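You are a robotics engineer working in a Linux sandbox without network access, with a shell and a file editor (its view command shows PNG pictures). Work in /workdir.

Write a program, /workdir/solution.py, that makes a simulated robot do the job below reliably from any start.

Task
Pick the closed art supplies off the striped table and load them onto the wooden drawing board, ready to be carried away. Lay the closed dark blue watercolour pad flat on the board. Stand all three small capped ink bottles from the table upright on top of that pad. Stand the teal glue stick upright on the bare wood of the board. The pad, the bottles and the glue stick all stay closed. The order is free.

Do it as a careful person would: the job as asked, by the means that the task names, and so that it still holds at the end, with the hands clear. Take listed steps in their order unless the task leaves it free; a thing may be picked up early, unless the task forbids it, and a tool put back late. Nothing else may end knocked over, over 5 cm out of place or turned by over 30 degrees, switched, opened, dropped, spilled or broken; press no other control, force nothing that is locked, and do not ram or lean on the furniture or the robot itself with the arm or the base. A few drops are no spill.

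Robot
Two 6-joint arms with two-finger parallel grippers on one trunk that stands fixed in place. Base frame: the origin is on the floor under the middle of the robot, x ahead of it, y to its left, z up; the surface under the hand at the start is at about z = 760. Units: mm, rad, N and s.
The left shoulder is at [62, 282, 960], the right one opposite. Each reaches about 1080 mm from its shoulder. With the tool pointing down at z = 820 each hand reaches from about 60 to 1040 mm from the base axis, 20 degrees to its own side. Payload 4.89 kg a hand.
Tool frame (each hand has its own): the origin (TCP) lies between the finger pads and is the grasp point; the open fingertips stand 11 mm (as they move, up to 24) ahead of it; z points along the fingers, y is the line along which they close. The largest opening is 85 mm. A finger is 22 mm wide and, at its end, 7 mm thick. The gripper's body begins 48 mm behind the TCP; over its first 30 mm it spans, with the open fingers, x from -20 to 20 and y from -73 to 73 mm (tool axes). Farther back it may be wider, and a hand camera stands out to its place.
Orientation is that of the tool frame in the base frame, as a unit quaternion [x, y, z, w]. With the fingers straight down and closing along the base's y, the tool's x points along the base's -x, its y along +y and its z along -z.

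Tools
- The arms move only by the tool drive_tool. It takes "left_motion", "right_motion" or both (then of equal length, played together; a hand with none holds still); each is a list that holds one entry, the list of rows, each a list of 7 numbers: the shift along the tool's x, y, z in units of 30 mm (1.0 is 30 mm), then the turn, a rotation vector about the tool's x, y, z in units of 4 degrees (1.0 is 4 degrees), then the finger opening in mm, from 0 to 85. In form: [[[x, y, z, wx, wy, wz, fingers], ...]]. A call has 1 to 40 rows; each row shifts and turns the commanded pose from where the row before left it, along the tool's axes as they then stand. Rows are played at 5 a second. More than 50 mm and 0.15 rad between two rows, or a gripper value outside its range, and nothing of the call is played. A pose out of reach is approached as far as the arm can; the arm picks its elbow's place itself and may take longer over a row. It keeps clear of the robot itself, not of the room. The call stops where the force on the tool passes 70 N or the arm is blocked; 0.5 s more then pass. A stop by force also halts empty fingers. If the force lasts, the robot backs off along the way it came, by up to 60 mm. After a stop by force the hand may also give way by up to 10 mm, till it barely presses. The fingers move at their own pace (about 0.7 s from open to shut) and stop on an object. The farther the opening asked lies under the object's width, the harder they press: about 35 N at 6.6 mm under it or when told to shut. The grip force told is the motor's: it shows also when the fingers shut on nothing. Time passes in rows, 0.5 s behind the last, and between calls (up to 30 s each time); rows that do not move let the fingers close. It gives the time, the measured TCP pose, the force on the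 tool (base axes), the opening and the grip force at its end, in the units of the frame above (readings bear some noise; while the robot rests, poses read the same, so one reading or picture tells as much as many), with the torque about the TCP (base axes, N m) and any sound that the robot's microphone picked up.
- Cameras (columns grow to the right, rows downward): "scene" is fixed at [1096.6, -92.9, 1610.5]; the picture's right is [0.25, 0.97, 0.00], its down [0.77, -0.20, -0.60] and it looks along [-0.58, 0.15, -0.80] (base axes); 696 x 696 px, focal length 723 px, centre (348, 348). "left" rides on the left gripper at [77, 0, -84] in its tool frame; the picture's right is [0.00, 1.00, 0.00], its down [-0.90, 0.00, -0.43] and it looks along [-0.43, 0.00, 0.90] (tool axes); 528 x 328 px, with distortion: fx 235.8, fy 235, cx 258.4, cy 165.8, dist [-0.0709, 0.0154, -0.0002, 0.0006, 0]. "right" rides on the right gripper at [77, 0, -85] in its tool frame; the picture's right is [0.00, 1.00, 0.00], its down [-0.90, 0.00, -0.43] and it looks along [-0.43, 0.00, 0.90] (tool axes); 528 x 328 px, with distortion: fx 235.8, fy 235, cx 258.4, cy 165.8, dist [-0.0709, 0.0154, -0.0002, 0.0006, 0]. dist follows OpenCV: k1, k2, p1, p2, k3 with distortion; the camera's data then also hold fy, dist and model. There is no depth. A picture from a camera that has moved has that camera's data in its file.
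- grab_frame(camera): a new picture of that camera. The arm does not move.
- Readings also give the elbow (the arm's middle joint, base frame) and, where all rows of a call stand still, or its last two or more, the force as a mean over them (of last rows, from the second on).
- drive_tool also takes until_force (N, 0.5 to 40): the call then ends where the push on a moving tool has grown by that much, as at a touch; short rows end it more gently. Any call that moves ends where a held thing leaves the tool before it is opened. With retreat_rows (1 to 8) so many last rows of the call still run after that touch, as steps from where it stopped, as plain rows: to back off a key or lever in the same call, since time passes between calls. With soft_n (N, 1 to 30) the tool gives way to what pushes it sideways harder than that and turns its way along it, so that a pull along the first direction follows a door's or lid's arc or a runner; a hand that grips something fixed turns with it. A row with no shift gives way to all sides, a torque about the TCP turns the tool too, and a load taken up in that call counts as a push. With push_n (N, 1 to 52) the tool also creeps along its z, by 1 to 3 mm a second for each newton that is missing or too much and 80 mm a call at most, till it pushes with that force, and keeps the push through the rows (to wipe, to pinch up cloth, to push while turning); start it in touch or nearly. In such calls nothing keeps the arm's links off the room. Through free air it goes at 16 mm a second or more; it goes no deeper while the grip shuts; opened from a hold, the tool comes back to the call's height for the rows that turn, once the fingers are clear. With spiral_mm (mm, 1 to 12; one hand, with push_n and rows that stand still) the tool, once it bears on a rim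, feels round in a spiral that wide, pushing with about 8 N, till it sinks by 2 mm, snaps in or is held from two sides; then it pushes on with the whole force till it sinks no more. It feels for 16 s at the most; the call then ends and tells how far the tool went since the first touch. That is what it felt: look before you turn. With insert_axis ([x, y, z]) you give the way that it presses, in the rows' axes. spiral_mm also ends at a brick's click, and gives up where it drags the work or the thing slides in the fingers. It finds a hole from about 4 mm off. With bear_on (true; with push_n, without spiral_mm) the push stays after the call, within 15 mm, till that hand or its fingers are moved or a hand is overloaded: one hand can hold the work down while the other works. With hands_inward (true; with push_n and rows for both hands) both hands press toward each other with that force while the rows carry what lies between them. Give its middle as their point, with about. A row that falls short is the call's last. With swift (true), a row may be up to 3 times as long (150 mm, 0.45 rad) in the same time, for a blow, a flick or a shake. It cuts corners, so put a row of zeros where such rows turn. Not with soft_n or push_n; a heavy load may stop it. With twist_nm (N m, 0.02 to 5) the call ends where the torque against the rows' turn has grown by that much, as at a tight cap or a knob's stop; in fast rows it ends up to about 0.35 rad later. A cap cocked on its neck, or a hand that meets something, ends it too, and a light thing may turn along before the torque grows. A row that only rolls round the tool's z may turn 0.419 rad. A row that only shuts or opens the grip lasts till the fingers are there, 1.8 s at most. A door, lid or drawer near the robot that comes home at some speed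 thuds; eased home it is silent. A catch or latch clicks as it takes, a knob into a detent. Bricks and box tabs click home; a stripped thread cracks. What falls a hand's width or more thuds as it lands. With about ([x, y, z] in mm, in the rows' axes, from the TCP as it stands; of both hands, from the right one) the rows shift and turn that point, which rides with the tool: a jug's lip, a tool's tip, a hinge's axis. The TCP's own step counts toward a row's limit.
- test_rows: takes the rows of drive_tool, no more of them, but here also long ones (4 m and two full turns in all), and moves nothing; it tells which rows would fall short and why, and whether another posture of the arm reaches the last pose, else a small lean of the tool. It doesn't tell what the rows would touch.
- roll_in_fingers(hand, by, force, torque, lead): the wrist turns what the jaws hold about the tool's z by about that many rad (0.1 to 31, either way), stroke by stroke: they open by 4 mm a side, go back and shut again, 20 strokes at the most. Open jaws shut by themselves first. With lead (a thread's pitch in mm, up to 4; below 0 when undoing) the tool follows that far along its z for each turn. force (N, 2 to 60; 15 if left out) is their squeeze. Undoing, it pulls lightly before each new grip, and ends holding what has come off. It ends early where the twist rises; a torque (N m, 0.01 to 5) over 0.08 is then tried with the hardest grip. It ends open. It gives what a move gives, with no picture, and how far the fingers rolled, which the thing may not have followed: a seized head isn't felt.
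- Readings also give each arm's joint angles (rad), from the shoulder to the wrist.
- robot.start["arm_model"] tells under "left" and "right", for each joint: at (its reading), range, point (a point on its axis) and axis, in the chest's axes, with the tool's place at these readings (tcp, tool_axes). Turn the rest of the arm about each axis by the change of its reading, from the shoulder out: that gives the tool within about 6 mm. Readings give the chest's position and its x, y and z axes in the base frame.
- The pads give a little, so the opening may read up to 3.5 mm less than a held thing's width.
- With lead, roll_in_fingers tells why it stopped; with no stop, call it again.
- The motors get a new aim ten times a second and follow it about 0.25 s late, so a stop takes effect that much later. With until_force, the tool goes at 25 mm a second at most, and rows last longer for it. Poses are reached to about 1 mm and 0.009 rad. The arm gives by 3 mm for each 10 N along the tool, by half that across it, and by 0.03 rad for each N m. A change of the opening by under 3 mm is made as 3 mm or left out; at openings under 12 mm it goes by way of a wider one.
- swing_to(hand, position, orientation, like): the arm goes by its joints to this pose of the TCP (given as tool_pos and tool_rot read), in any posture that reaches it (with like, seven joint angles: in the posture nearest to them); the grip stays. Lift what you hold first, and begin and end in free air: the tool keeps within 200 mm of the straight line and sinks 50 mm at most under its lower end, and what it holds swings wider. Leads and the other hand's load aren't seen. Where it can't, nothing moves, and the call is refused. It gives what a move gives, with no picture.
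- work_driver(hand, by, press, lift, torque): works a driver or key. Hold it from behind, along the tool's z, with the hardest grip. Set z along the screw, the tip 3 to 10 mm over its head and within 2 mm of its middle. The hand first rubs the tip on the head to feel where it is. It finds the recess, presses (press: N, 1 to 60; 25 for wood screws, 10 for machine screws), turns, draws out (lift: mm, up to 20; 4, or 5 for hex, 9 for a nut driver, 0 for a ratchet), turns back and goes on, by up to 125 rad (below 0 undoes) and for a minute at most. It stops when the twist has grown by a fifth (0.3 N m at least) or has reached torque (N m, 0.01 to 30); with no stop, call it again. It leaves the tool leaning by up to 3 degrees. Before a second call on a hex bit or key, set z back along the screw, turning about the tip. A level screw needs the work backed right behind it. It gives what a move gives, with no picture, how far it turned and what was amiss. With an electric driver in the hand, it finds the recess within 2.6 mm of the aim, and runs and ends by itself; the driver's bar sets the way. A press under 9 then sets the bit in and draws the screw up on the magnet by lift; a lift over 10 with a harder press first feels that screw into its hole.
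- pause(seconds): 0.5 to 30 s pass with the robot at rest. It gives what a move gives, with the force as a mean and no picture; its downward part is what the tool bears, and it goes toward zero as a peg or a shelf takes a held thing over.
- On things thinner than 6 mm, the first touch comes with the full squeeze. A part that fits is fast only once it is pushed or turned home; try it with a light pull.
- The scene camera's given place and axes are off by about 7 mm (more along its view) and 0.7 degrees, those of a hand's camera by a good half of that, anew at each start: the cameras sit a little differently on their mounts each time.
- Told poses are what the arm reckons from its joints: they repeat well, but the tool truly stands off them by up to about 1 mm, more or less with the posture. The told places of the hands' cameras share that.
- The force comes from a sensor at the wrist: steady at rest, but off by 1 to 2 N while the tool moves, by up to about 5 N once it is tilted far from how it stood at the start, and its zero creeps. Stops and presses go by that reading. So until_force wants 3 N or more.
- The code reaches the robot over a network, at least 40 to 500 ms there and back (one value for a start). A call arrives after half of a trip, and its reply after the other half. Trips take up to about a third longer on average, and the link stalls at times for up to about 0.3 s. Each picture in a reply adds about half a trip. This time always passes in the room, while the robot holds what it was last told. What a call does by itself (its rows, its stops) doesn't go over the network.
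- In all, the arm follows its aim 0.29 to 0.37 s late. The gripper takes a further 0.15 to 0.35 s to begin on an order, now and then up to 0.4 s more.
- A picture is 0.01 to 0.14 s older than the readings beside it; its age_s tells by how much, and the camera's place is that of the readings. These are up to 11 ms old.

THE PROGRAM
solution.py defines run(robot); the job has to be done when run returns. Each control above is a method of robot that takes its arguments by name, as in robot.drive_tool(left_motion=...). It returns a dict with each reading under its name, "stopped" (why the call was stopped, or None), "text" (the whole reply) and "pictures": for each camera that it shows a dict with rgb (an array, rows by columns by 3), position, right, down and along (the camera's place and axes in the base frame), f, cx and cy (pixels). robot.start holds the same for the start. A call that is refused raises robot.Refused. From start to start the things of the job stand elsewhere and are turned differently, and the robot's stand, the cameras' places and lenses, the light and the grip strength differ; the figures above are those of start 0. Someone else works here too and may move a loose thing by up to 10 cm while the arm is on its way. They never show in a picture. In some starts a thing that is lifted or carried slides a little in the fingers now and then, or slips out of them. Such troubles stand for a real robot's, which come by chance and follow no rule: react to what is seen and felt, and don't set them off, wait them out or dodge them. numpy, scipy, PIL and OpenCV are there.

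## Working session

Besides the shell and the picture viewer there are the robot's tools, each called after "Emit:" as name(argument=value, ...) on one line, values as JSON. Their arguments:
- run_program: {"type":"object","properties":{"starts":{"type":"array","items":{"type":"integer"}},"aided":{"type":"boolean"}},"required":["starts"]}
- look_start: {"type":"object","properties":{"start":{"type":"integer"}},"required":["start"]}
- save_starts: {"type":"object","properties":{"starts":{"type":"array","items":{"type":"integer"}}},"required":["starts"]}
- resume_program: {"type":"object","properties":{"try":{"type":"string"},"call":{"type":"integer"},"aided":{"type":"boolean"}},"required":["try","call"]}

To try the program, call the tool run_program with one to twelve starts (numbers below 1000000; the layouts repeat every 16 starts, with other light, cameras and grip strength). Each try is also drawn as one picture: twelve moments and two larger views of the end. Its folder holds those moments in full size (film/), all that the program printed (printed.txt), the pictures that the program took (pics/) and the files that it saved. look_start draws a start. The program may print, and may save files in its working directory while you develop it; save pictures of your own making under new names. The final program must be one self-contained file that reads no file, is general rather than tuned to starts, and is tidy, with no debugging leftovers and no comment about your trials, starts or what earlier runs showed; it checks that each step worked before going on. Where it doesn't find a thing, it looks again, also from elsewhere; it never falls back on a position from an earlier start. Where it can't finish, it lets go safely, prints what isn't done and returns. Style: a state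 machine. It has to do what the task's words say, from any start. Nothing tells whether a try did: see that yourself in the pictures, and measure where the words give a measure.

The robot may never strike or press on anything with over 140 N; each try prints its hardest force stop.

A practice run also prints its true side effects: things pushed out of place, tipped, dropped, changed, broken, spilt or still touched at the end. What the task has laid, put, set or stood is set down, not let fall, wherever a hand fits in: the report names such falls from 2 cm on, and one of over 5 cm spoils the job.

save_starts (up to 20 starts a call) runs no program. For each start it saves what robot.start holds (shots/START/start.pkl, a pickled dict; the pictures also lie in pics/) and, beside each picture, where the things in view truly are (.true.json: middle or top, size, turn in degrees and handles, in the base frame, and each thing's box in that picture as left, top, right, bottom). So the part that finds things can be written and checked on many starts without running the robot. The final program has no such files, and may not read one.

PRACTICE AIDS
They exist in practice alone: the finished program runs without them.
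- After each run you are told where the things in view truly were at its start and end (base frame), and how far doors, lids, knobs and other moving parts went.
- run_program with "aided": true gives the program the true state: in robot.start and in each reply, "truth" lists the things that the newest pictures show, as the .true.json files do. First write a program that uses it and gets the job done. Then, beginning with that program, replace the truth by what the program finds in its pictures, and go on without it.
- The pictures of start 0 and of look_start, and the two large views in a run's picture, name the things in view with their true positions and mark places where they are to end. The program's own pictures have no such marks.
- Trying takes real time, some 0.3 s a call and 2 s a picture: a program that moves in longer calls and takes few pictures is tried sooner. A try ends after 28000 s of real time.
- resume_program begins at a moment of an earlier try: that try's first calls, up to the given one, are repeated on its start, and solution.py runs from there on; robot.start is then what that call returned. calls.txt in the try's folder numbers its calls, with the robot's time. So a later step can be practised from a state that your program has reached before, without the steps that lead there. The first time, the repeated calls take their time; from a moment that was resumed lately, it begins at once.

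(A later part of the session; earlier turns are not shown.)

Emit:
run_program(starts=[519,522,527,515,525,512,517,520,521,523,526,513])

```text
start 519: the program ran to its end; ended at 295 s after 144 calls; force stops 0; side effects: none; picture: runs/020_start519/film.png
truly, at the start (base frame, mm): small watercolour block middle [507.0, -18.0, 765.0], turned 179.0 degrees; drawing board middle [550.0, 266.0, 763.0], turned -172.0 degrees; red ink bottle middle [520.0, -260.0, 791.0], turned -90.0 degrees; green ink bottle middle [630.0, -300.0, 791.0], turned -90.0 degrees; blue ink bottle middle [650.0, 0.0, 791.0], turned -90.0 degrees; glue stick middle [1012.0, 150.0, 808.0], turned 19.0 degrees; lid middle [520.0, -260.0, 818.0], turned -90.0 degrees; lid middle [630.0, -300.0, 818.0], turned -90.0 degrees; lid middle [650.0, 0.0, 818.0], turned -90.0 degrees; small watercolour block cover middle [507.0, -17.0, 772.0], turned to -0.0 degrees (shut 0.0, open 180.0); mixing flap middle [790.0, -215.0, 772.0], turned to 180.0 degrees (shut 0.0, open 180.0); paper towel middle [770.0, -145.0, 760.0], its own corners [[717.0, -64.0, 761.0], [690.0, -201.0, 760.0], [823.0, -227.0, 760.0], [849.0, -89.0, 761.0]], 0% lying open; mixing dish middle [745.0, -410.0, 767.0], turned -87.0 degrees; blank sheet middle [775.0, 590.0, 760.0], its own corners [[695.0, 667.0, 761.0], [706.0, 502.0, 761.0], [856.0, 513.0, 761.0], [844.0, 677.0, 761.0]], 0% lying open
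truly, at the end (base frame, mm): small watercolour block middle [552.0, 267.0, 771.0], turned -82.0 degrees; drawing board middle [550.0, 266.0, 763.0], turned -172.0 degrees; red ink bottle middle [575.0, 270.0, 809.0], turned -109.0 degrees; green ink bottle middle [530.0, 213.0, 809.0], turned -45.0 degrees; blue ink bottle middle [517.0, 315.0, 809.0], turned -62.0 degrees; glue stick middle [700.0, 192.0, 814.0], turned 49.0 degrees; lid middle [517.0, 315.0, 836.0], turned -62.0 degrees; lid middle [575.0, 270.0, 836.0], turned -109.0 degrees; lid middle [530.0, 213.0, 836.0], turned -45.0 degrees; small watercolour block cover middle [551.0, 267.0, 778.0], turned to -0.0 degrees (shut 0.0, open 180.0); paper towel middle [770.0, -145.0, 760.0], its own corners [[717.0, -64.0, 761.0], [690.0, -201.0, 760.0], [823.0, -227.0, 760.0], [849.0, -89.0, 761.0]], 0% lying open; mixing flap middle [790.0, -215.0, 772.0], turned to 180.0 degrees (shut 0.0, open 180.0)
truly, parts that move: small watercolour block cover turns from 0 (shut) to 180 (open) degrees: -0 at the start, -0 to -0 on the way, -0 at the end; mixing flap turns from 0 (shut) to 180 (open) degrees: 180 at the start, 180 to 180 on the way, 180 at the end; brush drawer slides from 0 (shut) to 300 (open) mm: 0 at the start, 0 to 0 on the way, 0 at the end
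Done.

start 522: the program ran to its end; ended at 233 s after 125 calls; force stops 0; side effects: none; picture: runs/020_start522/film.png
truly, at the start (base frame, mm): small watercolour block middle [561.0, -68.0, 765.0], turned -9.0 degrees; drawing board middle [581.0, 389.0, 763.0], turned 93.0 degrees; red ink bottle middle [570.0, -260.0, 791.0], turned -90.0 degrees; green ink bottle middle [680.0, -300.0, 791.0], turned -90.0 degrees; blue ink bottle middle [700.0, 0.0, 791.0], turned -90.0 degrees; glue stick middle [1068.0, 211.0, 808.0], turned -47.0 degrees; lid middle [570.0, -260.0, 818.0], turned -90.0 degrees; lid middle [680.0, -300.0, 818.0], turned -90.0 degrees; small watercolour block cover middle [561.0, -70.0, 772.0], turned to -0.0 degrees (shut 0.0, open 180.0); lid middle [700.0, 0.0, 818.0], turned -90.0 degrees; paper towel middle [820.0, -145.0, 760.0], its own corners [[767.0, -64.0, 761.0], [740.0, -201.0, 760.0], [873.0, -227.0, 760.0], [899.0, -89.0, 761.0]], 0% lying open
truly, at the end (base frame, mm): small watercolour block middle [624.0, 329.0, 771.0], turned 93.0 degrees; drawing board middle [581.0, 389.0, 763.0], turned 93.0 degrees; red ink bottle middle [650.0, 331.0, 809.0], turned -57.0 degrees; green ink bottle middle [602.0, 277.0, 809.0], turned -46.0 degrees; blue ink bottle middle [594.0, 379.0, 809.0], turned -57.0 degrees; glue stick middle [639.0, 497.0, 814.0], turned -23.0 degrees; lid middle [594.0, 379.0, 836.0], turned -57.0 degrees; lid middle [602.0, 277.0, 836.0], turned -46.0 degrees; lid middle [650.0, 331.0, 836.0], turned -57.0 degrees; small watercolour block cover middle [626.0, 329.0, 778.0], turned to -0.0 degrees (shut 0.0, open 180.0)
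truly, parts that move: small watercolour block cover turns from 0 (shut) to 180 (open) degrees: -0 at the start, -0 to -0 on the way, -0 at the end; mixing flap turns from 0 (shut) to 180 (open) degrees: 180 at the start, 180 to 180 on the way, 180 at the end; brush drawer slides from 0 (shut) to 300 (open) mm: 0 at the start, 0 to 0 on the way, 0 at the end; tube drawer slides from 0 (shut) to 300 (open) mm: 0 at the start, 0 to 0 on the way, 0 at the end; water mister trigger turns from 0 (shut) to 20 (open) degrees: -0 at the start, -0 to -0 on the way, -0 at the end
Done.

start 527: the program ran to its end; ended at 204 s after 124 calls; force stops 0; side effects: none; picture: runs/020_start527/film.png
truly, at the start (base frame, mm): small watercolour block middle [539.0, -43.0, 765.0], turned 170.0 degrees; drawing board middle [574.0, 332.0, 763.0], turned 79.0 degrees; red ink bottle middle [570.0, -210.0, 791.0], turned -90.0 degrees; green ink bottle middle [680.0, -250.0, 791.0], turned -90.0 degrees; blue ink bottle middle [700.0, 50.0, 791.0], turned -90.0 degrees; glue stick middle [899.0, 263.0, 808.0], turned -24.0 degrees; lid middle [680.0, -250.0, 818.0], turned -90.0 degrees; lid middle [570.0, -210.0, 818.0], turned -90.0 degrees; mixing dish middle [795.0, -360.0, 767.0], turned -87.0 degrees; mixing flap middle [840.0, -165.0, 772.0], turned to 180.0 degrees (shut 0.0, open 180.0); paper towel middle [820.0, -95.0, 760.0], its own corners [[767.0, -14.0, 761.0], [740.0, -151.0, 760.0], [873.0, -177.0, 760.0], [899.0, -39.0, 761.0]], 0% lying open; small watercolour block cover middle [539.0, -42.0, 772.0], turned to -0.0 degrees (shut 0.0, open 180.0); pearl green pan middle [910.0, -203.0, 767.0], turned -90.0 degrees; lid middle [700.0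, 50.0, 818.0], turned -90.0 degrees; pearl blue pan middle [910.0, -187.0, 767.0], turned -90.0 degrees; silver pan middle [910.0, -171.0, 767.0], turned -90.0 degrees
truly, at the end (base frame, mm): small watercolour block middle [563.0, 270.0, 771.0], turned -101.0 degrees; drawing board middle [574.0, 332.0, 763.0], turned 79.0 degrees; red ink bottle middle [587.0, 264.0, 809.0], turned 5.0 degrees; green ink bottle middle [524.0, 222.0, 809.0], turned -52.0 degrees; blue ink bottle middle [544.0, 324.0, 809.0], turned -66.0 degrees; glue stick middle [656.0, 424.0, 814.0], turned -10.0 degrees; lid middle [544.0, 324.0, 836.0], turned -66.0 degrees; lid middle [587.0, 264.0, 836.0], turned 5.0 degrees; lid middle [524.0, 222.0, 836.0], turned -52.0 degrees; small watercolour block cover middle [562.0, 270.0, 778.0], turned to -0.0 degrees (shut 0.0, open 180.0)
truly, parts that move: mixing flap turns from 0 (shut) to 180 (open) degrees: 180 at the start, 180 to 180 on the way, 180 at the end; small watercolour block cover turns from 0 (shut) to 180 (open) degrees: -0 at the start, -0 to -0 on the way, -0 at the end; tube drawer slides from 0 (shut) to 300 (open) mm: 0 at the start, 0 to 0 on the way, 0 at the end; brush drawer slides from 0 (shut) to 300 (open) mm: 0 at the start, 0 to 0 on the way, 0 at the end
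Done.

start 515: the program ran to its end; ended at 237 s after 124 calls; force stops 0; side effects: none; picture: runs/020_start515/film.png
truly, at the start (base frame, mm): small watercolour block middle [583.0, -77.0, 765.0], turned 8.0 degrees; drawing board middle [651.0, 273.0, 763.0], turned -123.0 degrees; red ink bottle middle [620.0, -260.0, 791.0], turned -90.0 degrees; green ink bottle middle [730.0, -300.0, 791.0], turned -90.0 degrees; blue ink bottle middle [750.0, 0.0, 791.0], turned -90.0 degrees; glue stick middle [1040.0, 153.0, 808.0], turned -104.0 degrees; lid middle [620.0, -260.0, 818.0], turned -90.0 degrees; lid middle [730.0, -300.0, 818.0], turned -90.0 degrees; lid middle [750.0, 0.0, 818.0], turned -90.0 degrees; small watercolour block cover middle [583.0, -79.0, 772.0], turned to -0.0 degrees (shut 0.0, open 180.0); mixing flap middle [890.0, -215.0, 772.0], turned to 180.0 degrees (shut 0.0, open 180.0); paper towel middle [870.0, -145.0, 760.0], its own corners [[817.0, -64.0, 761.0], [790.0, -201.0, 760.0], [923.0, -227.0, 760.0], [949.0, -89.0, 761.0]], 0% lying open; mixing dish middle [845.0, -410.0, 767.0], turned -87.0 degrees
truly, at the end (base frame, mm): small watercolour block middle [617.0, 222.0, 771.0], turned 57.0 degrees; drawing board middle [651.0, 273.0, 763.0], turned -123.0 degrees; red ink bottle middle [638.0, 210.0, 809.0], turned -15.0 degrees; green ink bottle middle [567.0, 191.0, 809.0], turned -48.0 degrees; blue ink bottle middle [623.0, 278.0, 809.0], turned -69.0 degrees; glue stick middle [805.0, 338.0, 814.0], turned -98.0 degrees; lid middle [623.0, 278.0, 836.0], turned -69.0 degrees; lid middle [567.0, 191.0, 836.0], turned -48.0 degrees; lid middle [638.0, 210.0, 836.0], turned -15.0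 degrees; small watercolour block cover middle [618.0, 221.0, 778.0], turned to -0.0 degrees (shut 0.0, open 180.0)
truly, parts that move: small watercolour block cover turns from 0 (shut) to 180 (open) degrees: -0 at the start, -0 to -0 on the way, -0 at the end; mixing flap turns from 0 (shut) to 180 (open) degrees: 180 at the start, 180 to 180 on the way, 180 at the end; brush drawer slides from 0 (shut) to 300 (open) mm: 0 at the start, 0 to 0 on the way, 0 at the end; tube drawer slides from 0 (shut) to 300 (open) mm: 0 at the start, 0 to 0 on the way, 0 at the end
Done.

start 525: the program ran to its end; ended at 243 s after 125 calls; force stops 0; side effects: none; picture: runs/020_start525/film.png
truly, at the start (base frame, mm): small watercolour block middle [535.0, -66.0, 765.0], turned -25.0 degrees; drawing board middle [584.0, 442.0, 763.0], turned -95.0 degrees; red ink bottle middle [570.0, -210.0, 791.0], turned -90.0 degrees; green ink bottle middle [680.0, -250.0, 791.0], turned -90.0 degrees; blue ink bottle middle [700.0, 50.0, 791.0], turned -90.0 degrees; glue stick middle [798.0, 195.0, 808.0], turned -26.0 degrees; lid middle [570.0, -210.0, 818.0], turned -90.0 degrees; small watercolour block cover middle [534.0, -67.0, 772.0], turned to -0.0 degrees (shut 0.0, open 180.0); lid middle [680.0, -250.0, 818.0], turned -90.0 degrees; lid middle [700.0, 50.0, 818.0], turned -90.0 degrees; paper towel middle [820.0, -95.0, 760.0], its own corners [[767.0, -14.0, 761.0], [740.0, -151.0, 760.0], [873.0, -177.0, 760.0], [899.0, -39.0, 761.0]], 0% lying open; mixing flap middle [840.0, -165.0, 772.0], turned to 180.0 degrees (shut 0.0, open 180.0); mixing dish middle [795.0, -360.0, 767.0], turned -87.0 degrees; deep gold pan middle [911.0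, -107.0, 767.0], turned -90.0 degrees; pearl pink pan middle [911.0, -123.0, 767.0], turned -90.0 degrees; copper pan middle [911.0, -91.0, 767.0], turned -90.0 degrees
truly, at the end (base frame, mm): small watercolour block middle [579.0, 381.0, 771.0], turned -95.0 degrees; drawing board middle [584.0, 442.0, 763.0], turned -95.0 degrees; red ink bottle middle [598.0, 380.0, 809.0], turned -69.0 degrees; green ink bottle middle [544.0, 329.0, 809.0], turned -45.0 degrees; blue ink bottle middle [553.0, 434.0, 809.0], turned -53.0 degrees; glue stick middle [654.0, 542.0, 814.0], turned 4.0 degrees; lid middle [544.0, 329.0, 836.0], turned -45.0 degrees; lid middle [553.0, 434.0, 836.0], turned -53.0 degrees; lid middle [598.0, 380.0, 836.0], turned -69.0 degrees; small watercolour block cover middle [577.0, 381.0, 778.0], turned to -0.0 degrees (shut 0.0, open 180.0)
truly, parts that move: small watercolour block cover turns from 0 (shut) to 180 (open) degrees: -0 at the start, -0 to -0 on the way, -0 at the end; mixing flap turns from 0 (shut) to 180 (open) degrees: 180 at the start, 180 to 180 on the way, 180 at the end; tube drawer slides from 0 (shut) to 300 (open) mm: 0 at the start, 0 to 0 on the way, 0 at the end; brush drawer slides from 0 (shut) to 300 (open) mm: 0 at the start, 0 to 0 on the way, 0 at the end
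Done.

start 512: the program ran to its end; ended at 247 s after 122 calls; force stops 0; side effects: none; picture: runs/020_start512/film.png
truly, at the start (base frame, mm): small watercolour block middle [515.0, -100.0, 765.0], turned 0.0 degrees; drawing board middle [655.0, 258.0, 763.0], turned 85.0 degrees; red ink bottle middle [570.0, -260.0, 791.0], turned -90.0 degrees; green ink bottle middle [680.0, -300.0, 791.0], turned -90.0 degrees; blue ink bottle middle [700.0, 0.0, 791.0], turned -90.0 degrees; glue stick middle [849.0, 287.0, 808.0], turned 36.0 degrees; lid middle [570.0, -260.0, 818.0], turned -90.0 degrees; lid middle [680.0, -300.0, 818.0], turned -90.0 degrees; lid middle [700.0, 0.0, 818.0], turned -90.0 degrees; small watercolour block cover middle [515.0, -102.0, 772.0], turned to -0.0 degrees (shut 0.0, open 180.0); mixing flap middle [840.0, -215.0, 772.0], turned to 180.0 degrees (shut 0.0, open 180.0); paper towel middle [820.0, -145.0, 760.0], its own corners [[767.0, -64.0, 761.0], [740.0, -201.0, 760.0], [873.0, -227.0, 760.0], [899.0, -89.0, 761.0]], 0% lying open; mixing dish middle [795.0, -410.0, 767.0], turned -87.0 degrees; flower painting middle [893.0, 30.0, 761.0], its own corners [[814.0, 112.0, 762.0], [825.0, -57.0, 763.0], [970.0, -50.0, 762.0], [964.0, 115.0, 762.0]], 0% lying open
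truly, at the end (base frame, mm): small watercolour block middle [649.0, 197.0, 771.0], turned 85.0 degrees; drawing board middle [655.0, 258.0, 763.0], turned 85.0 degrees; red ink bottle middle [677.0, 195.0, 809.0], turned -117.0 degrees; green ink bottle middle [619.0, 147.0, 809.0], turned -53.0 degrees; blue ink bottle middle [629.0, 251.0, 809.0], turned -73.0 degrees; glue stick middle [782.0, 333.0, 814.0], turned 28.0 degrees; lid middle [629.0, 251.0, 836.0], turned -73.0 degrees; lid middle [619.0, 147.0, 836.0], turned -53.0 degrees; lid middle [677.0, 195.0, 836.0], turned -117.0 degrees; small watercolour block cover middle [650.0, 197.0, 778.0], turned to -0.0 degrees (shut 0.0, open 180.0)
truly, parts that move: small watercolour block cover turns from 0 (shut) to 180 (open) degrees: -0 at the start, -0 to -0 on the way, -0 at the end; mixing flap turns from 0 (shut) to 180 (open) degrees: 180 at the start, 180 to 180 on the way, 180 at the end; brush drawer slides from 0 (shut) to 300 (open) mm: 0 at the start, 0 to 0 on the way, 0 at the end; tube drawer slides from 0 (shut) to 300 (open) mm: 0 at the start, 0 to 0 on the way, 0 at the end
Done.

start 517: the program ran to its end; ended at 244 s after 124 calls; force stops 0; side effects: none; picture: runs/020_start517/film.png
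truly, at the start (base frame, mm): small watercolour block middle [557.0, -174.0, 765.0], turned 162.0 degrees; drawing board middle [625.0, 144.0, 763.0], turned 177.0 degrees; red ink bottle middle [570.0, -310.0, 791.0], turned -90.0 degrees; green ink bottle middle [680.0, -350.0, 791.0], turned -90.0 degrees; blue ink bottle middle [700.0, -50.0, 791.0], turned -90.0 degrees; glue stick middle [1031.0, 75.0, 808.0], turned -75.0 degrees; lid middle [570.0, -310.0, 818.0], turned -90.0 degrees; lid middle [700.0, -50.0, 818.0], turned -90.0 degrees; lid middle [680.0, -350.0, 818.0], turned -90.0 degrees; small watercolour block cover middle [557.0, -173.0, 772.0], turned to -0.0 degrees (shut 0.0, open 180.0); flower painting middle [893.0, -20.0, 761.0], its own corners [[814.0, 62.0, 762.0], [825.0, -106.0, 763.0], [970.0, -100.0, 762.0], [964.0, 65.0, 762.0]], 0% lying open; mixing dish middle [795.0, -460.0, 767.0], turned -87.0 degrees; mixing flap middle [840.0, -265.0, 772.0], turned to 180.0 degrees (shut 0.0, open 180.0)
truly, at the end (base frame, mm): small watercolour block middle [623.0, 143.0, 771.0], turned 88.0 degrees; drawing board middle [625.0, 144.0, 763.0], turned 177.0 degrees; red ink bottle middle [648.0, 140.0, 809.0], turned -113.0 degrees; green ink bottle middle [595.0, 89.0, 809.0], turned -50.0 degrees; blue ink bottle middle [599.0, 193.0, 809.0], turned -69.0 degrees; glue stick middle [762.0, 74.0, 814.0], turned -49.0 degrees; lid middle [599.0, 193.0, 836.0], turned -69.0 degrees; lid middle [648.0, 140.0, 836.0], turned -113.0 degrees; lid middle [595.0, 89.0, 836.0], turned -50.0 degrees; small watercolour block cover middle [624.0, 143.0, 778.0], turned to -0.0 degrees (shut 0.0, open 180.0)
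truly, parts that move: small watercolour block cover turns from 0 (shut) to 180 (open) degrees: -0 at the start, -0 to -0 on the way, -0 at the end; mixing flap turns from 0 (shut) to 180 (open) degrees: 180 at the start, 180 to 180 on the way, 180 at the end; brush drawer slides from 0 (shut) to 300 (open) mm: 0 at the start, 0 to 0 on the way, 0 at the end; tube drawer slides from 0 (shut) to 300 (open) mm: 0 at the start, 0 to 0 on the way, 0 at the end
Done.

start 520: the program ran to its end; ended at 214 s after 125 calls; force stops 0; side effects: none; picture: runs/020_start520/film.png
truly, at the start (base frame, mm): small watercolour block middle [532.0, -125.0, 765.0], turned 27.0 degrees; drawing board middle [622.0, 275.0, 763.0], turned 3.0 degrees; red ink bottle middle [570.0, -260.0, 791.0], turned -90.0 degrees; green ink bottle middle [680.0, -300.0, 791.0], turned -90.0 degrees; blue ink bottle middle [700.0, 0.0, 791.0], turned -90.0 degrees; glue stick middle [767.0, -17.0, 808.0], turned 9.0 degrees; lid middle [570.0, -260.0, 818.0], turned -90.0 degrees; lid middle [680.0, -300.0, 818.0], turned -90.0 degrees; lid middle [700.0, 0.0, 818.0], turned -90.0 degrees; small watercolour block cover middle [533.0, -126.0, 772.0], turned to -0.0 degrees (shut 0.0, open 180.0); flower painting middle [893.0, 30.0, 761.0], its own corners [[814.0, 112.0, 762.0], [825.0, -57.0, 763.0], [970.0, -50.0, 762.0], [964.0, 115.0, 762.0]], 0% lying open; mixing dish middle [795.0, -410.0, 767.0], turned -87.0 degrees; mixing flap middle [840.0, -215.0, 772.0], turned to 180.0 degrees (shut 0.0, open 180.0); paper towel middle [820.0, -145.0, 760.0], its own corners [[767.0, -64.0, 761.0], [740.0, -201.0, 760.0], [873.0, -227.0, 760.0], [899.0, -89.0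, 761.0]], 0% lying open; kneaded eraser middle [1014.0, 208.0, 766.0]; pearl green pan middle [910.0, -253.0, 767.0], turned -90.0 degrees
truly, at the end (base frame, mm): small watercolour block middle [621.0, 275.0, 771.0], turned 92.0 degrees; drawing board middle [622.0, 275.0, 763.0], turned 3.0 degrees; red ink bottle middle [652.0, 274.0, 809.0], turned -62.0 degrees; green ink bottle middle [602.0, 221.0, 809.0], turned -48.0 degrees; blue ink bottle middle [596.0, 325.0, 809.0], turned -63.0 degrees; glue stick middle [768.0, 186.0, 814.0], turned 23.0 degrees; lid middle [596.0, 325.0, 836.0], turned -63.0 degrees; lid middle [602.0, 221.0, 836.0], turned -48.0 degrees; lid middle [652.0, 274.0, 836.0], turned -62.0 degrees; small watercolour block cover middle [622.0, 275.0, 778.0], turned to -0.0 degrees (shut 0.0, open 180.0)
truly, parts that move: small watercolour block cover turns from 0 (shut) to 180 (open) degrees: -0 at the start, -0 to -0 on the way, -0 at the end; mixing flap turns from 0 (shut) to 180 (open) degrees: 180 at the start, 180 to 180 on the way, 180 at the end; tube drawer slides from 0 (shut) to 300 (open) mm: 0 at the start, 0 to 0 on the way, 0 at the end; brush drawer slides from 0 (shut) to 300 (open) mm: 0 at the start, 0 to 0 on the way, 0 at the end
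Done.

start 521: the program ran to its end; ended at 300 s after 182 calls; force stops 0; side effects: none; picture: runs/020_start521/film.png
truly, at the start (base frame, mm): small watercolour block middle [486.0, -62.0, 765.0], turned 0.0 degrees; drawing board middle [576.0, 184.0, 763.0], turned -178.0 degrees; red ink bottle middle [520.0, -260.0, 791.0], turned -90.0 degrees; green ink bottle middle [630.0, -300.0, 791.0], turned -90.0 degrees; blue ink bottle middle [650.0, 0.0, 791.0], turned -90.0 degrees; glue stick middle [828.0, 245.0, 808.0], turned 166.0 degrees; lid middle [630.0, -300.0, 818.0], turned -90.0 degrees; lid middle [520.0, -260.0, 818.0], turned -90.0 degrees; lid middle [650.0, 0.0, 818.0], turned -90.0 degrees; mixing dish middle [745.0, -410.0, 767.0], turned -87.0 degrees; mixing flap middle [790.0, -215.0, 772.0], turned to 180.0 degrees (shut 0.0, open 180.0); pearl green pan middle [860.0, -253.0, 767.0], turned -90.0 degrees; paper towel middle [770.0, -145.0, 760.0], its own corners [[717.0, -64.0, 761.0], [690.0, -201.0, 760.0], [823.0, -227.0, 760.0], [849.0, -89.0, 761.0]], 0% lying open; pearl blue pan middle [860.0, -237.0, 767.0], turned -90.0 degrees; sponge middle [890.0, -400.0, 776.0]; mint pan middle [882.0, -301.0, 767.0], turned -90.0 degrees
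truly, at the end (base frame, mm): small watercolour block middle [576.0, 183.0, 771.0], turned 92.0 degrees; drawing board middle [576.0, 184.0, 763.0], turned -178.0 degrees; red ink bottle middle [604.0, 182.0, 809.0], turned -116.0 degrees; green ink bottle middle [552.0, 130.0, 809.0], turned -45.0 degrees; blue ink bottle middle [549.0, 234.0, 809.0], turned -72.0 degrees; glue stick middle [713.0, 253.0, 814.0], turned 167.0 degrees; lid middle [549.0, 234.0, 836.0], turned -72.0 degrees; lid middle [604.0, 182.0, 836.0], turned -116.0 degrees; lid middle [552.0, 130.0, 836.0], turned -45.0 degrees; small watercolour block cover middle [577.0, 183.0, 778.0], turned to -0.0 degrees (shut 0.0, open 180.0); paper towel middle [770.0, -145.0, 760.0], its own corners [[717.0, -64.0, 761.0], [690.0, -201.0, 760.0], [823.0, -227.0, 760.0], [849.0, -89.0, 761.0]], 0% lying open
truly, parts that move: mixing flap turns from 0 (shut) to 180 (open) degrees: 180 at the start, 180 to 180 on the way, 180 at the end; small watercolour block cover turns from 0 (shut) to 180 (open) degrees: -0 at the start, -0 to -0 on the way, -0 at the end; tube drawer slides from 0 (shut) to 300 (open) mm: 0 at the start, 0 to 0 on the way, 0 at the end; brush drawer slides from 0 (shut) to 300 (open) mm: 0 at the start, 0 to 0 on the way, 0 at the end
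Done.

start 523: the program ran to its end; ended at 211 s after 124 calls; force stops 0; side effects: none; picture: runs/020_start523/film.png
truly, at the start (base frame, mm): small watercolour block middle [491.0, -134.0, 765.0], turned 116.0 degrees; drawing board middle [539.0, 240.0, 763.0], turned -101.0 degrees; red ink bottle middle [520.0, -310.0, 791.0], turned -90.0 degrees; green ink bottle middle [630.0, -350.0, 791.0], turned -90.0 degrees; blue ink bottle middle [650.0, -50.0, 791.0], turned -90.0 degrees; glue stick middle [769.0, 245.0, 808.0], turned 110.0 degrees; lid middle [520.0, -310.0, 818.0], turned -90.0 degrees; lid middle [630.0, -350.0, 818.0], turned -90.0 degrees; lid middle [650.0, -50.0, 818.0], turned -90.0 degrees; small watercolour block cover middle [492.0, -133.0, 772.0], turned to -0.0 degrees (shut 0.0, open 180.0); paper towel middle [770.0, -195.0, 760.0], its own corners [[717.0, -114.0, 761.0], [690.0, -251.0, 760.0], [823.0, -277.0, 760.0], [849.0, -139.0, 761.0]], 0% lying open; mixing flap middle [790.0, -265.0, 772.0], turned to 180.0 degrees (shut 0.0, open 180.0); pearl pink pan middle [861.0, -223.0, 767.0], turned -90.0 degrees; pale gold pan middle [861.0, -239.0, 767.0], turned -90.0 degrees; deep gold pan middle [861.0, -207.0, 767.0], turned -90.0 degrees; bright gold pan middle [861.0, -255.0, 767.0], turned -90.0 degrees
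truly, at the end (base frame, mm): small watercolour block middle [526.0, 179.0, 771.0], turned 79.0 degrees; drawing board middle [539.0, 240.0, 763.0], turned -101.0 degrees; red ink bottle middle [551.0, 173.0, 809.0], turned 14.0 degrees; green ink bottle middle [491.0, 132.0, 809.0], turned -42.0 degrees; blue ink bottle middle [512.0, 235.0, 809.0], turned -65.0 degrees; glue stick middle [621.0, 331.0, 814.0], turned 118.0 degrees; lid middle [512.0, 235.0, 836.0], turned -65.0 degrees; lid middle [551.0, 173.0, 836.0], turned 14.0 degrees; lid middle [491.0, 132.0, 836.0], turned -42.0 degrees; small watercolour block cover middle [528.0, 178.0, 778.0], turned to -0.0 degrees (shut 0.0, open 180.0); paper towel middle [770.0, -195.0, 760.0], its own corners [[717.0, -114.0, 761.0], [690.0, -251.0, 760.0], [823.0, -277.0, 760.0], [849.0, -139.0, 761.0]], 0% lying open
truly, parts that move: small watercolour block cover turns from 0 (shut) to 180 (open) degrees: -0 at the start, -0 to -0 on the way, -0 at the end; mixing flap turns from 0 (shut) to 180 (open) degrees: 180 at the start, 180 to 180 on the way, 180 at the end
Done.

start 526: the program ran to its end; ended at 214 s after 124 calls; force stops 0; side effects: none; picture: runs/020_start526/film.png
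truly, at the start (base frame, mm): small watercolour block middle [540.0, -46.0, 765.0], turned -41.0 degrees; drawing board middle [632.0, 322.0, 763.0], turned -171.0 degrees; red ink bottle middle [570.0, -260.0, 791.0], turned -90.0 degrees; green ink bottle middle [680.0, -300.0, 791.0], turned -90.0 degrees; blue ink bottle middle [700.0, 0.0, 791.0], turned -90.0 degrees; glue stick middle [976.0, 273.0, 808.0], turned -23.0 degrees; lid middle [570.0, -260.0, 818.0], turned -90.0 degrees; small watercolour block cover middle [539.0, -47.0, 772.0], turned to -0.0 degrees (shut 0.0, open 180.0); lid middle [680.0, -300.0, 818.0], turned -90.0 degrees; lid middle [700.0, 0.0, 818.0], turned -90.0 degrees; paper towel middle [820.0, -145.0, 760.0], its own corners [[767.0, -64.0, 761.0], [740.0, -201.0, 760.0], [873.0, -227.0, 760.0], [899.0, -89.0, 761.0]], 0% lying open; mixing flap middle [840.0, -215.0, 772.0], turned to 180.0 degrees (shut 0.0, open 180.0)
truly, at the end (base frame, mm): small watercolour block middle [589.0, 316.0, 771.0], turned -81.0 degrees; drawing board middle [632.0, 322.0, 763.0], turned -171.0 degrees; red ink bottle middle [612.0, 319.0, 809.0], turned -57.0 degrees; green ink bottle middle [570.0, 262.0, 809.0], turned -44.0 degrees; blue ink bottle middle [553.0, 363.0, 809.0], turned -63.0 degrees; glue stick middle [786.0, 251.0, 814.0], turned -26.0 degrees; lid middle [553.0, 363.0, 836.0], turned -63.0 degrees; lid middle [612.0, 319.0, 836.0], turned -57.0 degrees; lid middle [570.0, 262.0, 836.0], turned -44.0 degrees; small watercolour block cover middle [588.0, 316.0, 778.0], turned to -0.0 degrees (shut 0.0, open 180.0)
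truly, parts that move: small watercolour block cover turns from 0 (shut) to 180 (open) degrees: -0 at the start, -0 to -0 on the way, -0 at the end; mixing flap turns from 0 (shut) to 180 (open) degrees: 180 at the start, 180 to 180 on the way, 180 at the end; brush drawer slides from 0 (shut) to 300 (open) mm: 0 at the start, 0 to 0 on the way, 0 at the end; tube drawer slides from 0 (shut) to 300 (open) mm: 0 at the start, 0 to 0 on the way, 0 at the end
Done.

start 513: the program ran to its end; ended at 343 s after 162 calls; force stops 0; side effects: none; picture: runs/020_start513/film.png
truly, at the start (base frame, mm): small watercolour block middle [465.0, -69.0, 765.0], turned 100.0 degrees; drawing board middle [541.0, 288.0, 763.0], turned 86.0 degrees; red ink bottle middle [520.0, -260.0, 791.0], turned -90.0 degrees; green ink bottle middle [630.0, -300.0, 791.0], turned -90.0 degrees; blue ink bottle middle [650.0, 0.0, 791.0], turned -90.0 degrees; glue stick middle [782.0, 174.0, 808.0], turned 10.0 degrees; lid middle [520.0, -260.0, 818.0], turned -90.0 degrees; lid middle [630.0, -300.0, 818.0], turned -90.0 degrees; small watercolour block cover middle [466.0, -69.0, 772.0], turned to -0.0 degrees (shut 0.0, open 180.0); lid middle [650.0, 0.0, 818.0], turned -90.0 degrees; paper towel middle [770.0, -145.0, 760.0], its own corners [[717.0, -64.0, 761.0], [690.0, -201.0, 760.0], [823.0, -227.0, 760.0], [849.0, -89.0, 761.0]], 0% lying open; mixing flap middle [790.0, -215.0, 772.0], turned to 180.0 degrees (shut 0.0, open 180.0); mixing dish middle [745.0, -410.0, 767.0], turned -87.0 degrees; silver pan middle [860.0, -221.0, 767.0], turned -90.0 degrees; bright gold pan middle [861.0, -205.0, 767.0], turned -90.0 degrees; pearl blue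 pan middle [860.0, -237.0, 767.0], turned -90.0 degrees
truly, at the end (base frame, mm): small watercolour block middle [535.0, 224.0, 771.0], turned 87.0 degrees; drawing board middle [541.0, 288.0, 763.0], turned 86.0 degrees; red ink bottle middle [500.0, 172.0, 809.0], turned -50.0 degrees; green ink bottle middle [560.0, 220.0, 809.0], turned -106.0 degrees; blue ink bottle middle [510.0, 275.0, 809.0], turned -67.0 degrees; glue stick middle [609.0, 389.0, 814.0], turned 30.0 degrees; lid middle [510.0, 275.0, 836.0], turned -67.0 degrees; lid middle [560.0, 220.0, 836.0], turned -106.0 degrees; lid middle [500.0, 172.0, 836.0], turned -50.0 degrees; small watercolour block cover middle [536.0, 224.0, 778.0], turned to -0.0 degrees (shut 0.0, open 180.0); paper towel middle [770.0, -145.0, 760.0], its own corners [[717.0, -64.0, 761.0], [690.0, -201.0, 760.0], [823.0, -227.0, 760.0], [849.0, -89.0, 761.0]], 0% lying open
truly, parts that move: small watercolour block cover turns from 0 (shut) to 180 (open) degrees: -0 at the start, -0 to -0 on the way, -0 at the end; mixing flap turns from 0 (shut) to 180 (open) degrees: 180 at the start, 180 to 180 on the way, 180 at the end
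Done.
```

```bash
cd /workdir/runs; cat 020_start521/log.txt; echo; cat 020_start513/log.txt; grep -h "STOP\|SOUND\|ABORT" 020_*/log.txt | sort | uniq -c; ls 020_start521
```

```text
CALIBRATE t=18 ([486, -62, 760], -1) ([576, 184, 760], 2) i[650, 1, 792] i[631, -299, 792] i[520, -259, 792] g[828, 244, 808] [0.75 0.63 0.61 0.33] [0.75 0.17]
  mounts [-0.8  1.3 -3.   0.1 -0.  -0.1] [0.2 2.6 0.7 0.1 0.2 0.1] [[0.08, 0.01, 94.91], [0.1, 0.02, 110.12]]
PLAN pad [486.5 -62.5 760. ] -1 j 55 g 14 slant 0.0 z 784.0 -> [575.5 183.5 766. ] 92
    slab REACH_PAD blue 0.93 [ 0.  -0.5] 0.7
    slab REACH_PAD blue 0.25 [0. 1.] -0.5
  ABORT REACH_PAD
SURVEY t=54 ([483, -148, 760], 179) ([576, 184, 760], 2) i[650, 1, 792] i[630, -299, 792] i[523, -258, 792] g[828, 244, 808] [0.73 0.64 0.62] [0.75]
PLAN pad [ 483.  -148.5  760. ] -1 j 72 g 14 slant 0.0 z 784.0 -> [575.5 184.  766. ] 92
    slab REACH_PAD blue 0.92 [-1.5 -1.5] -0.2
    slab REACH_PAD blue 0.93 [-2.5 -0.5] 1.2
  GRIP_PAD > CARRY_PAD gap 203.1 [15.3  0.1 -0.9] [-13.6  -0.2   3.1]
  CARRY_PAD > LAY_PAD gap 203.1 [-0.6 16.1 -0.2] [  0.3 -14.7  -0.5]
  LAY_PAD > LEAVE_PAD gap 203.3 [ 0.5 15.8  2.3] [  2.1 -13.3   2.1]
SURVEY t=102 ([576, 182, 766], 92) ([576, 184, 760], 2) i[650, 1, 792] i[630, -299, 792] i[524, -260, 792] g[828, 244, 808] [0.73 0.63 0.60 0.07] [0.75]
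PLAN left i[650, 1, 792] h/l 155 0 -> [548.5 233.4 778.5] 174 0 z 826
    round REACH 0.62 [ 0. -1.]
    round REACH 0.78 [ 1. -1.]
  GRIP > CARRY w 42.0 gf 35.3 
    slab CARRY blue 0.90 [-1.  2.] 0.2
  CARRY > SET_DOWN w 42.0 gf 35.0 
  SET_DOWN > LEAVE w 42.0 gf 34.7 dz -0.3
SURVEY t=138 ([578, 182, 766], 92) ([576, 184, 760], 2) i[549, 234, 810] i[630, -299, 792] i[525, -260, 792] g[828, 244, 808] [0.75 0.64 0.58 0.07] [0.75]
PLAN right i[525, -260, 792] h/l 183 0 -> [603.5 183.  778.5] 158 0 z 826
    round REACH 0.73 [-2.  2.]
    round REACH 0.73 [-1.  2.]
  GRIP > CARRY w 42.0 gf 34.3 
    STOP CARRY 153.5 stopped in row 5 (right hand): the held thing left the tool; the commanded pose is now the measured one
  CARRY > LEAVE w 34.8 gf 0.1 
SURVEY t=167 ([577, 182, 766], 92) ([576, 184, 760], 2) i[549, 234, 810] i[534, -151, 792] i[630, -299, 792] g[828, 244, 808] [0.74 0.70 0.63 0.06] [0.76]
PLAN right i[534, -151, 792] h/l 195 0 -> [603.  183.4 778.5] 159 0 z 826
    round REACH 0.76 [3. 1.]
    round REACH 0.70 [3. 1.]
  GRIP > CARRY w 41.6 gf 34.8 
    slab CARRY blue 0.92 [2. 4.] 0.5
  CARRY > SET_DOWN w 41.6 gf 34.5 
  SET_DOWN > LEAVE w 41.6 gf 34.9 dz 0.6
SURVEY t=202 ([577, 182, 766], 92) ([576, 184, 760], 2) i[604, 182, 810] i[549, 234, 810] i[630, -300, 792] g[828, 244, 808] [0.77 0.72 0.64 0.07] [0.75]
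PLAN right i[630, -300, 792] h/l 179 0 -> [552.8 129.6 778.5] 218 0 z 826
    round REACH 0.77 [3. 2.]
    round REACH 0.72 [4. 2.]
  GRIP > CARRY w 42.0 gf 35.2 
    STOP CARRY 217.9 stopped in row 1 (right hand): the held thing left the tool; the commanded pose is now the measured one
  CARRY > LEAVE w 32.4 gf 0.1 
SURVEY t=231 ([577, 182, 766], 92) ([576, 184, 760], 2) i[604, 182, 810] i[549, 234, 810] i[638, -290, 792] g[828, 244, 808] [0.77 0.72 0.58 0.06] [0.75]
PLAN right i[638, -290, 792] h/l 180 0 -> [552.8 129.6 778.5] 218 0 z 826
    round REACH 0.75 [3. 1.]
    round REACH 0.74 [2. 2.]
  GRIP > CARRY w 41.6 gf 34.7 
    slab CARRY blue 0.98 [1. 3.] 0.2
  CARRY > SET_DOWN w 41.6 gf 34.9 
  SET_DOWN > LEAVE w 41.6 gf 34.5 dz -0.8
SURVEY t=265 ([577, 182, 766], 92) ([576, 184, 760], 2) i[604, 182, 810] i[549, 234, 810] i[553, 130, 810] g[828, 244, 808] [0.74 0.72 0.62] [0.74]
PLAN left g[828, 244, 808] h/l 177 0 -> [712.8 252.5 766. ] 177 0 z 860
    round REACH 0.84 [-2.  1.]
    round REACH 0.89 [-2.  1.]
  GRIP > CARRY w 24.8 gf 34.4 
    slab CARRY board 0.79 [-1.5 -2. ] -0.2
  CARRY > SET_DOWN w 24.8 gf 35.1 
  SET_DOWN > LEAVE w 24.8 gf 35.3 dz 0.3
SURVEY t=299 ([577, 182, 766], 92) ([576, 184, 760], 2) i[604, 182, 810] i[549, 234, 810] i[553, 131, 810] g[713, 253, 814] [0.74 0.72 0.62] [0.69]

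CALIBRATE t=24 ([466, -67, 760], 100) ([540, 288, 760], 86) i[649, 1, 792] i[629, -300, 792] i[519, -260, 792] g[781, 175, 808] [0.76 0.66 0.65 0.29] [0.74 0.17]
  mounts [-2.1 -3.7  4.   0.  -0.4  0. ] [-1.2 -0.9  1.4 -0.1 -0.1  0.3] [[0.09, -0.02, 106.98], [0.03, -0.01, 111.1]]
PLAN pad [465.5 -67.  760. ] 100 j 72 g 14 slant 0.0 z 784.0 -> [535.7 226.1 766. ] 86
    slab REACH_PAD blue 0.93 [ 0.5 -1. ] -0.2
    STOP REACH_PAD 45.2 stopped in row 21 (right hand): the force on the tool changed by as much as was asked; the commanded pose now lies on the row's line, as far along as 
  ABORT REACH_PAD
SURVEY t=65 ([532, -133, 760], 100) ([540, 288, 760], 86) i[649, 1, 792] i[629, -301, 792] i[521, -260, 792] g[781, 175, 808] [0.75 0.66 0.64 0.15] [0.74]
PLAN right i[521, -260, 792] h/l 183 0 -> [ 500. -360.  760.] 170 0 z 826
    round REACH 0.74 [1. 2.]
    round REACH 0.62 [0. 2.]
  GRIP > CARRY w 42.1 gf 21.0 
  CARRY > SET_DOWN w 42.1 gf 21.0 
  SET_DOWN > LEAVE w 42.1 gf 21.1 dz 3.6
SURVEY t=106 ([532, -140, 760], 101) ([540, 288, 760], 86) i[649, 1, 792] i[630, -300, 792] i[500, -361, 792] g[781, 175, 808] [0.76 0.67 0.64 0.18] [0.74]
PLAN pad [ 532.5 -140.5  760. ] 101 j 72 g 14 slant 0.0 z 784.0 -> [535.7 226.1 766. ] 86
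    slab REACH_PAD blue 0.93 [ 0.5 -1. ] -0.2
    slab REACH_PAD blue 0.94 [3.5 0. ] 0.2
  GRIP_PAD > CARRY_PAD gap 204.6 [-4.3 19.1  4. ] [  4.8 -19.7  -0.8]
  CARRY_PAD > LAY_PAD gap 203.9 [ 0.5 16.4 -0.5] [  0.8 -16.5  -1.4]
  LAY_PAD > LEAVE_PAD gap 204.1 [-0.1 18.7  2.2] [  0.9 -16.1   1.9]
SURVEY t=163 ([534, 224, 766], 87) ([540, 288, 760], 86) i[649, 1, 792] i[630, -300, 792] i[500, -360, 792] g[781, 175, 808] [0.75 0.65 0.63 0.19] [0.74]
PLAN left i[649, 1, 792] h/l 155 0 -> [511.7 277.  778.5] 179 0 z 826
    round REACH 0.51 [ 2. -1.]
    round REACH 0.79 [ 4. -1.]
  GRIP > CARRY w 42.1 gf 21.0 
    slab CARRY blue 0.91 [0.5 2.5] 0.5
  CARRY > SET_DOWN w 42.1 gf 21.6 
  SET_DOWN > LEAVE w 42.1 gf 20.9 dz -0.1
SURVEY t=207 ([535, 224, 766], 86) ([540, 288, 760], 86) i[509, 276, 810] i[629, -300, 792] i[500, -361, 792] g[781, 175, 808] [0.72 0.66 0.63 0.15] [0.74]
PLAN right i[629, -300, 792] h/l 179 0 -> [560.9 221.8 778.5] 163 0 z 826
    round REACH 0.76 [3. 1.]
    round REACH 0.74 [3. 2.]
  GRIP > CARRY w 42.1 gf 20.8 
    slab CARRY blue 0.92 [1. 2.] 0.5
  CARRY > SET_DOWN w 42.1 gf 21.6 
  SET_DOWN > LEAVE w 42.1 gf 20.3 dz -0.9
SURVEY t=252 ([535, 224, 766], 86) ([540, 288, 760], 86) i[559, 220, 810] i[509, 276, 810] i[499, -360, 792] g[781, 175, 808] [0.78 0.71 0.62 0.19] [0.74]
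PLAN right i[499, -360, 792] h/l 170 0 -> [505.7 173.3 778.5] 223 0 z 826
    round REACH 0.79 [1. 1.]
    round REACH 0.78 [1. 2.]
  GRIP > CARRY w 42.1 gf 20.8 
    slab CARRY blue 0.99 [-0.5  2. ] 0.5
  CARRY > SET_DOWN w 42.1 gf 21.2 
  SET_DOWN > LEAVE w 42.1 gf 21.1 dz -0.4
SURVEY t=296 ([535, 224, 766], 87) ([540, 288, 760], 87) i[559, 221, 810] i[509, 276, 810] i[499, 173, 810] g[781, 175, 808] [0.77 0.70 0.61 0.18] [0.74]
PLAN left g[781, 175, 808] h/l 171 0 -> [609.  389.5 766. ] 191 0 z 860
    round REACH 0.83 [0. 1.]
    round REACH 0.93 [0. 1.]
  GRIP > CARRY w 24.8 gf 21.1 
    slab CARRY board 0.75 [1. 0.] -0.1
  CARRY > SET_DOWN w 24.8 gf 21.0 
  SET_DOWN > LEAVE w 24.8 gf 20.9 dz -0.8
SURVEY t=341 ([534, 223, 766], 87) ([540, 288, 760], 86) i[559, 221, 810] i[509, 276, 810] i[499, 173, 810] g[608, 389, 814] [0.77 0.69 0.62 0.19] [0.66]
      1     STOP CARRY 153.5 stopped in row 5 (right hand): the held thing left the tool; the commanded pose is now the measured one
      1     STOP CARRY 217.9 stopped in row 1 (right hand): the held thing left the tool; the commanded pose is now the measured one
      1     STOP CARRY 228.5 stopped in row 6 (left hand): the held thing left the tool; the commanded pose is now the measured one
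      1     STOP REACH_PAD 45.2 stopped in row 21 (right hand): the force on the tool changed by as much as was asked; the commanded pose now lies on the row's line, as far along as 
      2   ABORT REACH_PAD
calls.txt
data.pkl
film
film.png
log.txt
pics
printed.txt
solution.py
```

```bash
cd /workdir/runs; grep -l "228.5" 020_*/log.txt; cat 020_start519/log.txt | cut -c1-220; grep -h "dz" 020_*/log.txt | awk '{print $NF}' | sort -n | tr '\n' ' '; echo; grep -h "round REACH" 020_*/log.txt | awk '{print $3}' | sort -n | head -8 | tr '\n' ' '; echo;  grep -h "slab" 020_*/log.txt | awk '{print $2,$3,$4}' | sort | awk '{k=$1" "$2; if(n[k]++<4) print}'; grep -h "GRIP_PAD\|CARRY_PAD" 020_*/log.txt | cut -c1-100
```

```text
020_start512/log.txt
CALIBRATE t=23 ([506, -16, 760], 179) ([548, 266, 760], 8) i[649, 1, 792] i[629, -299, 792] i[518, -260, 792] g[1012, 151, 808] [0.77 0.66 0.65 0.28] [0.71 0.19]
  mounts [ 2.2  0.3  6.  -0.3  0.2  0.4] [ 3.3  3.7 -3.7 -0.1 -0.3  0.1] [[0.09, -0.01, 100.12], [-0.01, 0.02, 99.27]]
PLAN left i[649, 1, 792] h/l 155 0 -> [810. 160. 760.] 171 0 z 826
    round REACH 0.61 [ 3. -1.]
    round REACH 0.81 [ 4. -1.]
  GRIP > CARRY w 42.1 gf 36.8 
  CARRY > SET_DOWN w 42.1 gf 36.7 
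  SET_DOWN > LEAVE w 42.1 gf 36.8 dz -0.4
SURVEY t=67 ([506, -16, 760], 179) ([548, 267, 760], 8) i[628, -300, 792] i[812, 161, 792] i[520, -259, 792] g[1013, 151, 808] [0.66 0.65 0.64 0.21] [0.60]
PLAN pad [505.5 -15.5 760. ] -1 j 72 g 14 slant 0.0 z 784.0 -> [548.5 267.  766. ] 98
    slab REACH_PAD blue 0.92 [ 1.  -1.5] 0.0
    slab REACH_PAD blue 0.92 [0.  0.5] 1.9
  GRIP_PAD > CARRY_PAD gap 204.4 [15.6 -0.8 -1.2] [-17.5   0.3   2.4]
  CARRY_PAD > LAY_PAD gap 204.0 [-1.5 18.7 -0.9] [  1.  -18.2  -0.4]
  LAY_PAD > LEAVE_PAD gap 203.8 [-1.3 18.1  1.4] [  0.8 -17.5   1.9]
SURVEY t=124 ([549, 266, 766], 98) ([548, 266, 760], 8) i[628, -300, 792] i[812, 161, 792] i[520, -260, 792] g[1013, 150, 808] [0.66 0.64 0.62 0.06] [0.61]
PLAN left i[812, 161, 792] h/l 171 0 -> [515.9 314.3 778.5] 184 0 z 826
    round REACH 0.81 [ 2. -1.]
    round REACH 0.73 [0. 0.]
  GRIP > CARRY w 42.1 gf 36.9 
    slab CARRY blue 0.98 [1.  2.5] 0.2
  CARRY > SET_DOWN w 42.1 gf 36.8 
  SET_DOWN > LEAVE w 42.1 gf 37.7 dz -0.7
SURVEY t=166 ([549, 266, 766], 98) ([548, 267, 760], 8) i[515, 315, 810] i[628, -300, 792] i[520, -259, 792] g[1012, 151, 808] [0.73 0.67 0.65] [0.61]
PLAN right i[520, -259, 792] h/l 183 0 -> [574.7 269.7 778.5] 164 0 z 826
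    round REACH 0.79 [1. 0.]
    round REACH 0.76 [2. 0.]
  GRIP > CARRY w 42.1 gf 36.1 
    slab CARRY blue 0.95 [2.  1.5] -0.2
  CARRY > SET_DOWN w 42.1 gf 37.2 
  SET_DOWN > LEAVE w 42.1 gf 36.7 dz 0.8
SURVEY t=207 ([550, 266, 766], 98) ([548, 267, 760], 8) i[515, 316, 810] i[574, 272, 810] i[629, -300, 792] g[1013, 151, 808] [0.73 0.70 0.66 0.19] [0.60]
PLAN right i[629, -300, 792] h/l 179 0 -> [530.6 211.5 778.5] 224 0 z 826
    round REACH 0.81 [3. 1.]
    round REACH 0.77 [3. 1.]
  GRIP > CARRY w 42.1 gf 36.6 
    slab CARRY blue 0.99 [0.5 1. ] 0.5
  CARRY > SET_DOWN w 42.1 gf 36.9 
  SET_DOWN > LEAVE w 42.1 gf 37.1 dz 0.2
SURVEY t=250 ([550, 266, 766], 98) ([548, 267, 760], 8) i[515, 316, 810] i[574, 271, 810] i[531, 214, 810] g[1013, 151, 808] [0.71 0.69 0.65] [0.60]
PLAN left g[1013, 151, 808] h/l 172 35 -> [700.2 192.1 766. ] 202 35 z 860
    round REACH 0.82 [-1.  0.]
    round REACH 0.75 [0. 0.]
  GRIP > CARRY w 24.3 gf 36.6 
    slab CARRY board 0.95 [ 0. -1.] 0.5
  CARRY > SET_DOWN w 24.3 gf 36.8 
  SET_DOWN > LEAVE w 24.3 gf 36.8 dz 0.2
SURVEY t=294 ([549, 266, 766], 98) ([548, 267, 760], 8) i[515, 316, 810] i[574, 271, 810] i[531, 214, 810] g[699, 193, 814] [0.73 0.68 0.64] [0.70]
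-1.0 -0.9 -0.9 -0.8 -0.8 -0.7 -0.7 -0.7 -0.7 -0.6 -0.5 -0.5 -0.4 -0.4 -0.4 -0.3 -0.3 -0.3 -0.3 -0.2 -0.2 -0.2 -0.2 -0.2 -0.1 -0.1 0.0 0.1 0.1 0.2 0.2 0.2 0.2 0.3 0.3 0.4 0.4 0.4 0.5 0.6 0.6 0.6 0.7 0.8 1.0 1.0 1.0 2.0 3.6 
0.50 0.51 0.54 0.55 0.56 0.58 0.58 0.61 
CARRY blue 0.90
CARRY blue 0.91
CARRY blue 0.91
CARRY blue 0.92
CARRY board 0.75
CARRY board 0.79
CARRY board 0.79
CARRY board 0.81
REACH_PAD blue 0.25
REACH_PAD blue 0.91
REACH_PAD blue 0.91
REACH_PAD blue 0.92
  GRIP_PAD > CARRY_PAD gap 204.2 [18.8  0.6 -0.8] [-18.   -0.6   2.2]
  CARRY_PAD > LAY_PAD gap 204.2 [ 2.4 16.9 -1.8] [ -2.3 -17.6  -0.8]
  GRIP_PAD > CARRY_PAD gap 204.6 [-4.3 19.1  4. ] [  4.8 -19.7  -0.8]
  CARRY_PAD > LAY_PAD gap 203.9 [ 0.5 16.4 -0.5] [  0.8 -16.5  -1.4]
  GRIP_PAD > CARRY_PAD gap 204.7 [16.5  2.  -1. ] [-18.7  -1.8   4.6]
  CARRY_PAD > LAY_PAD gap 204.2 [11.8 13.9 -0.7] [-11.9 -14.2  -0.9]
  GRIP_PAD > CARRY_PAD gap 204.7 [-15.    7.6   2.1] [15.8 -6.7 -1. ]
  CARRY_PAD > LAY_PAD gap 203.2 [ 0.3 18.1  0.2] [ -0.5 -17.4  -0.8]
  GRIP_PAD > CARRY_PAD gap 204.4 [15.6 -0.8 -1.2] [-17.5   0.3   2.4]
  CARRY_PAD > LAY_PAD gap 204.0 [-1.5 18.7 -0.9] [  1.  -18.2  -0.4]
  GRIP_PAD > CARRY_PAD gap 204.8 [15.6  7.8 -0.9] [-15.7  -8.3   4.5]
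  CARRY_PAD > LAY_PAD gap 203.8 [ 0.2 16.1 -1. ] [  0.6 -16.4  -0.6]
  GRIP_PAD > CARRY_PAD gap 203.1 [15.3  0.1 -0.9] [-13.6  -0.2   3.1]
  CARRY_PAD > LAY_PAD gap 203.1 [-0.6 16.1 -0.2] [  0.3 -14.7  -0.5]
  GRIP_PAD > CARRY_PAD gap 204.6 [17.  -1.8 -1. ] [-19.2   3.8   3.9]
  CARRY_PAD > LAY_PAD gap 205.1 [ 0.1 15.2 -1.3] [ -0.1 -16.6  -1.1]
  GRIP_PAD > CARRY_PAD gap 204.4 [-8.3 17.9  4.3] [  7.1 -18.5  -0.6]
  CARRY_PAD > LAY_PAD gap 204.0 [ 2.1 17.1 -1.1] [ -2.7 -18.   -1. ]
  GRIP_PAD > CARRY_PAD gap 203.8 [-16.4   9.8   2.3] [16.  -8.3 -0.9]
  CARRY_PAD > LAY_PAD gap 203.3 [ 0.6 17.4 -1.2] [ -1.5 -18.   -1.1]
  GRIP_PAD > CARRY_PAD gap 204.5 [-15.   13.2   5.9] [ 13.3 -12.1  -0.1]
  CARRY_PAD > LAY_PAD gap 204.0 [-3.2 13.9 -0.7] [  3.2 -15.1  -1. ]
  GRIP_PAD > CARRY_PAD gap 204.1 [18.2 -2.9 -1.1] [-16.9   2.5   1.4]
  CARRY_PAD > LAY_PAD gap 203.8 [ 2.8 16.  -1.3] [ -2.9 -16.9  -1.2]
```

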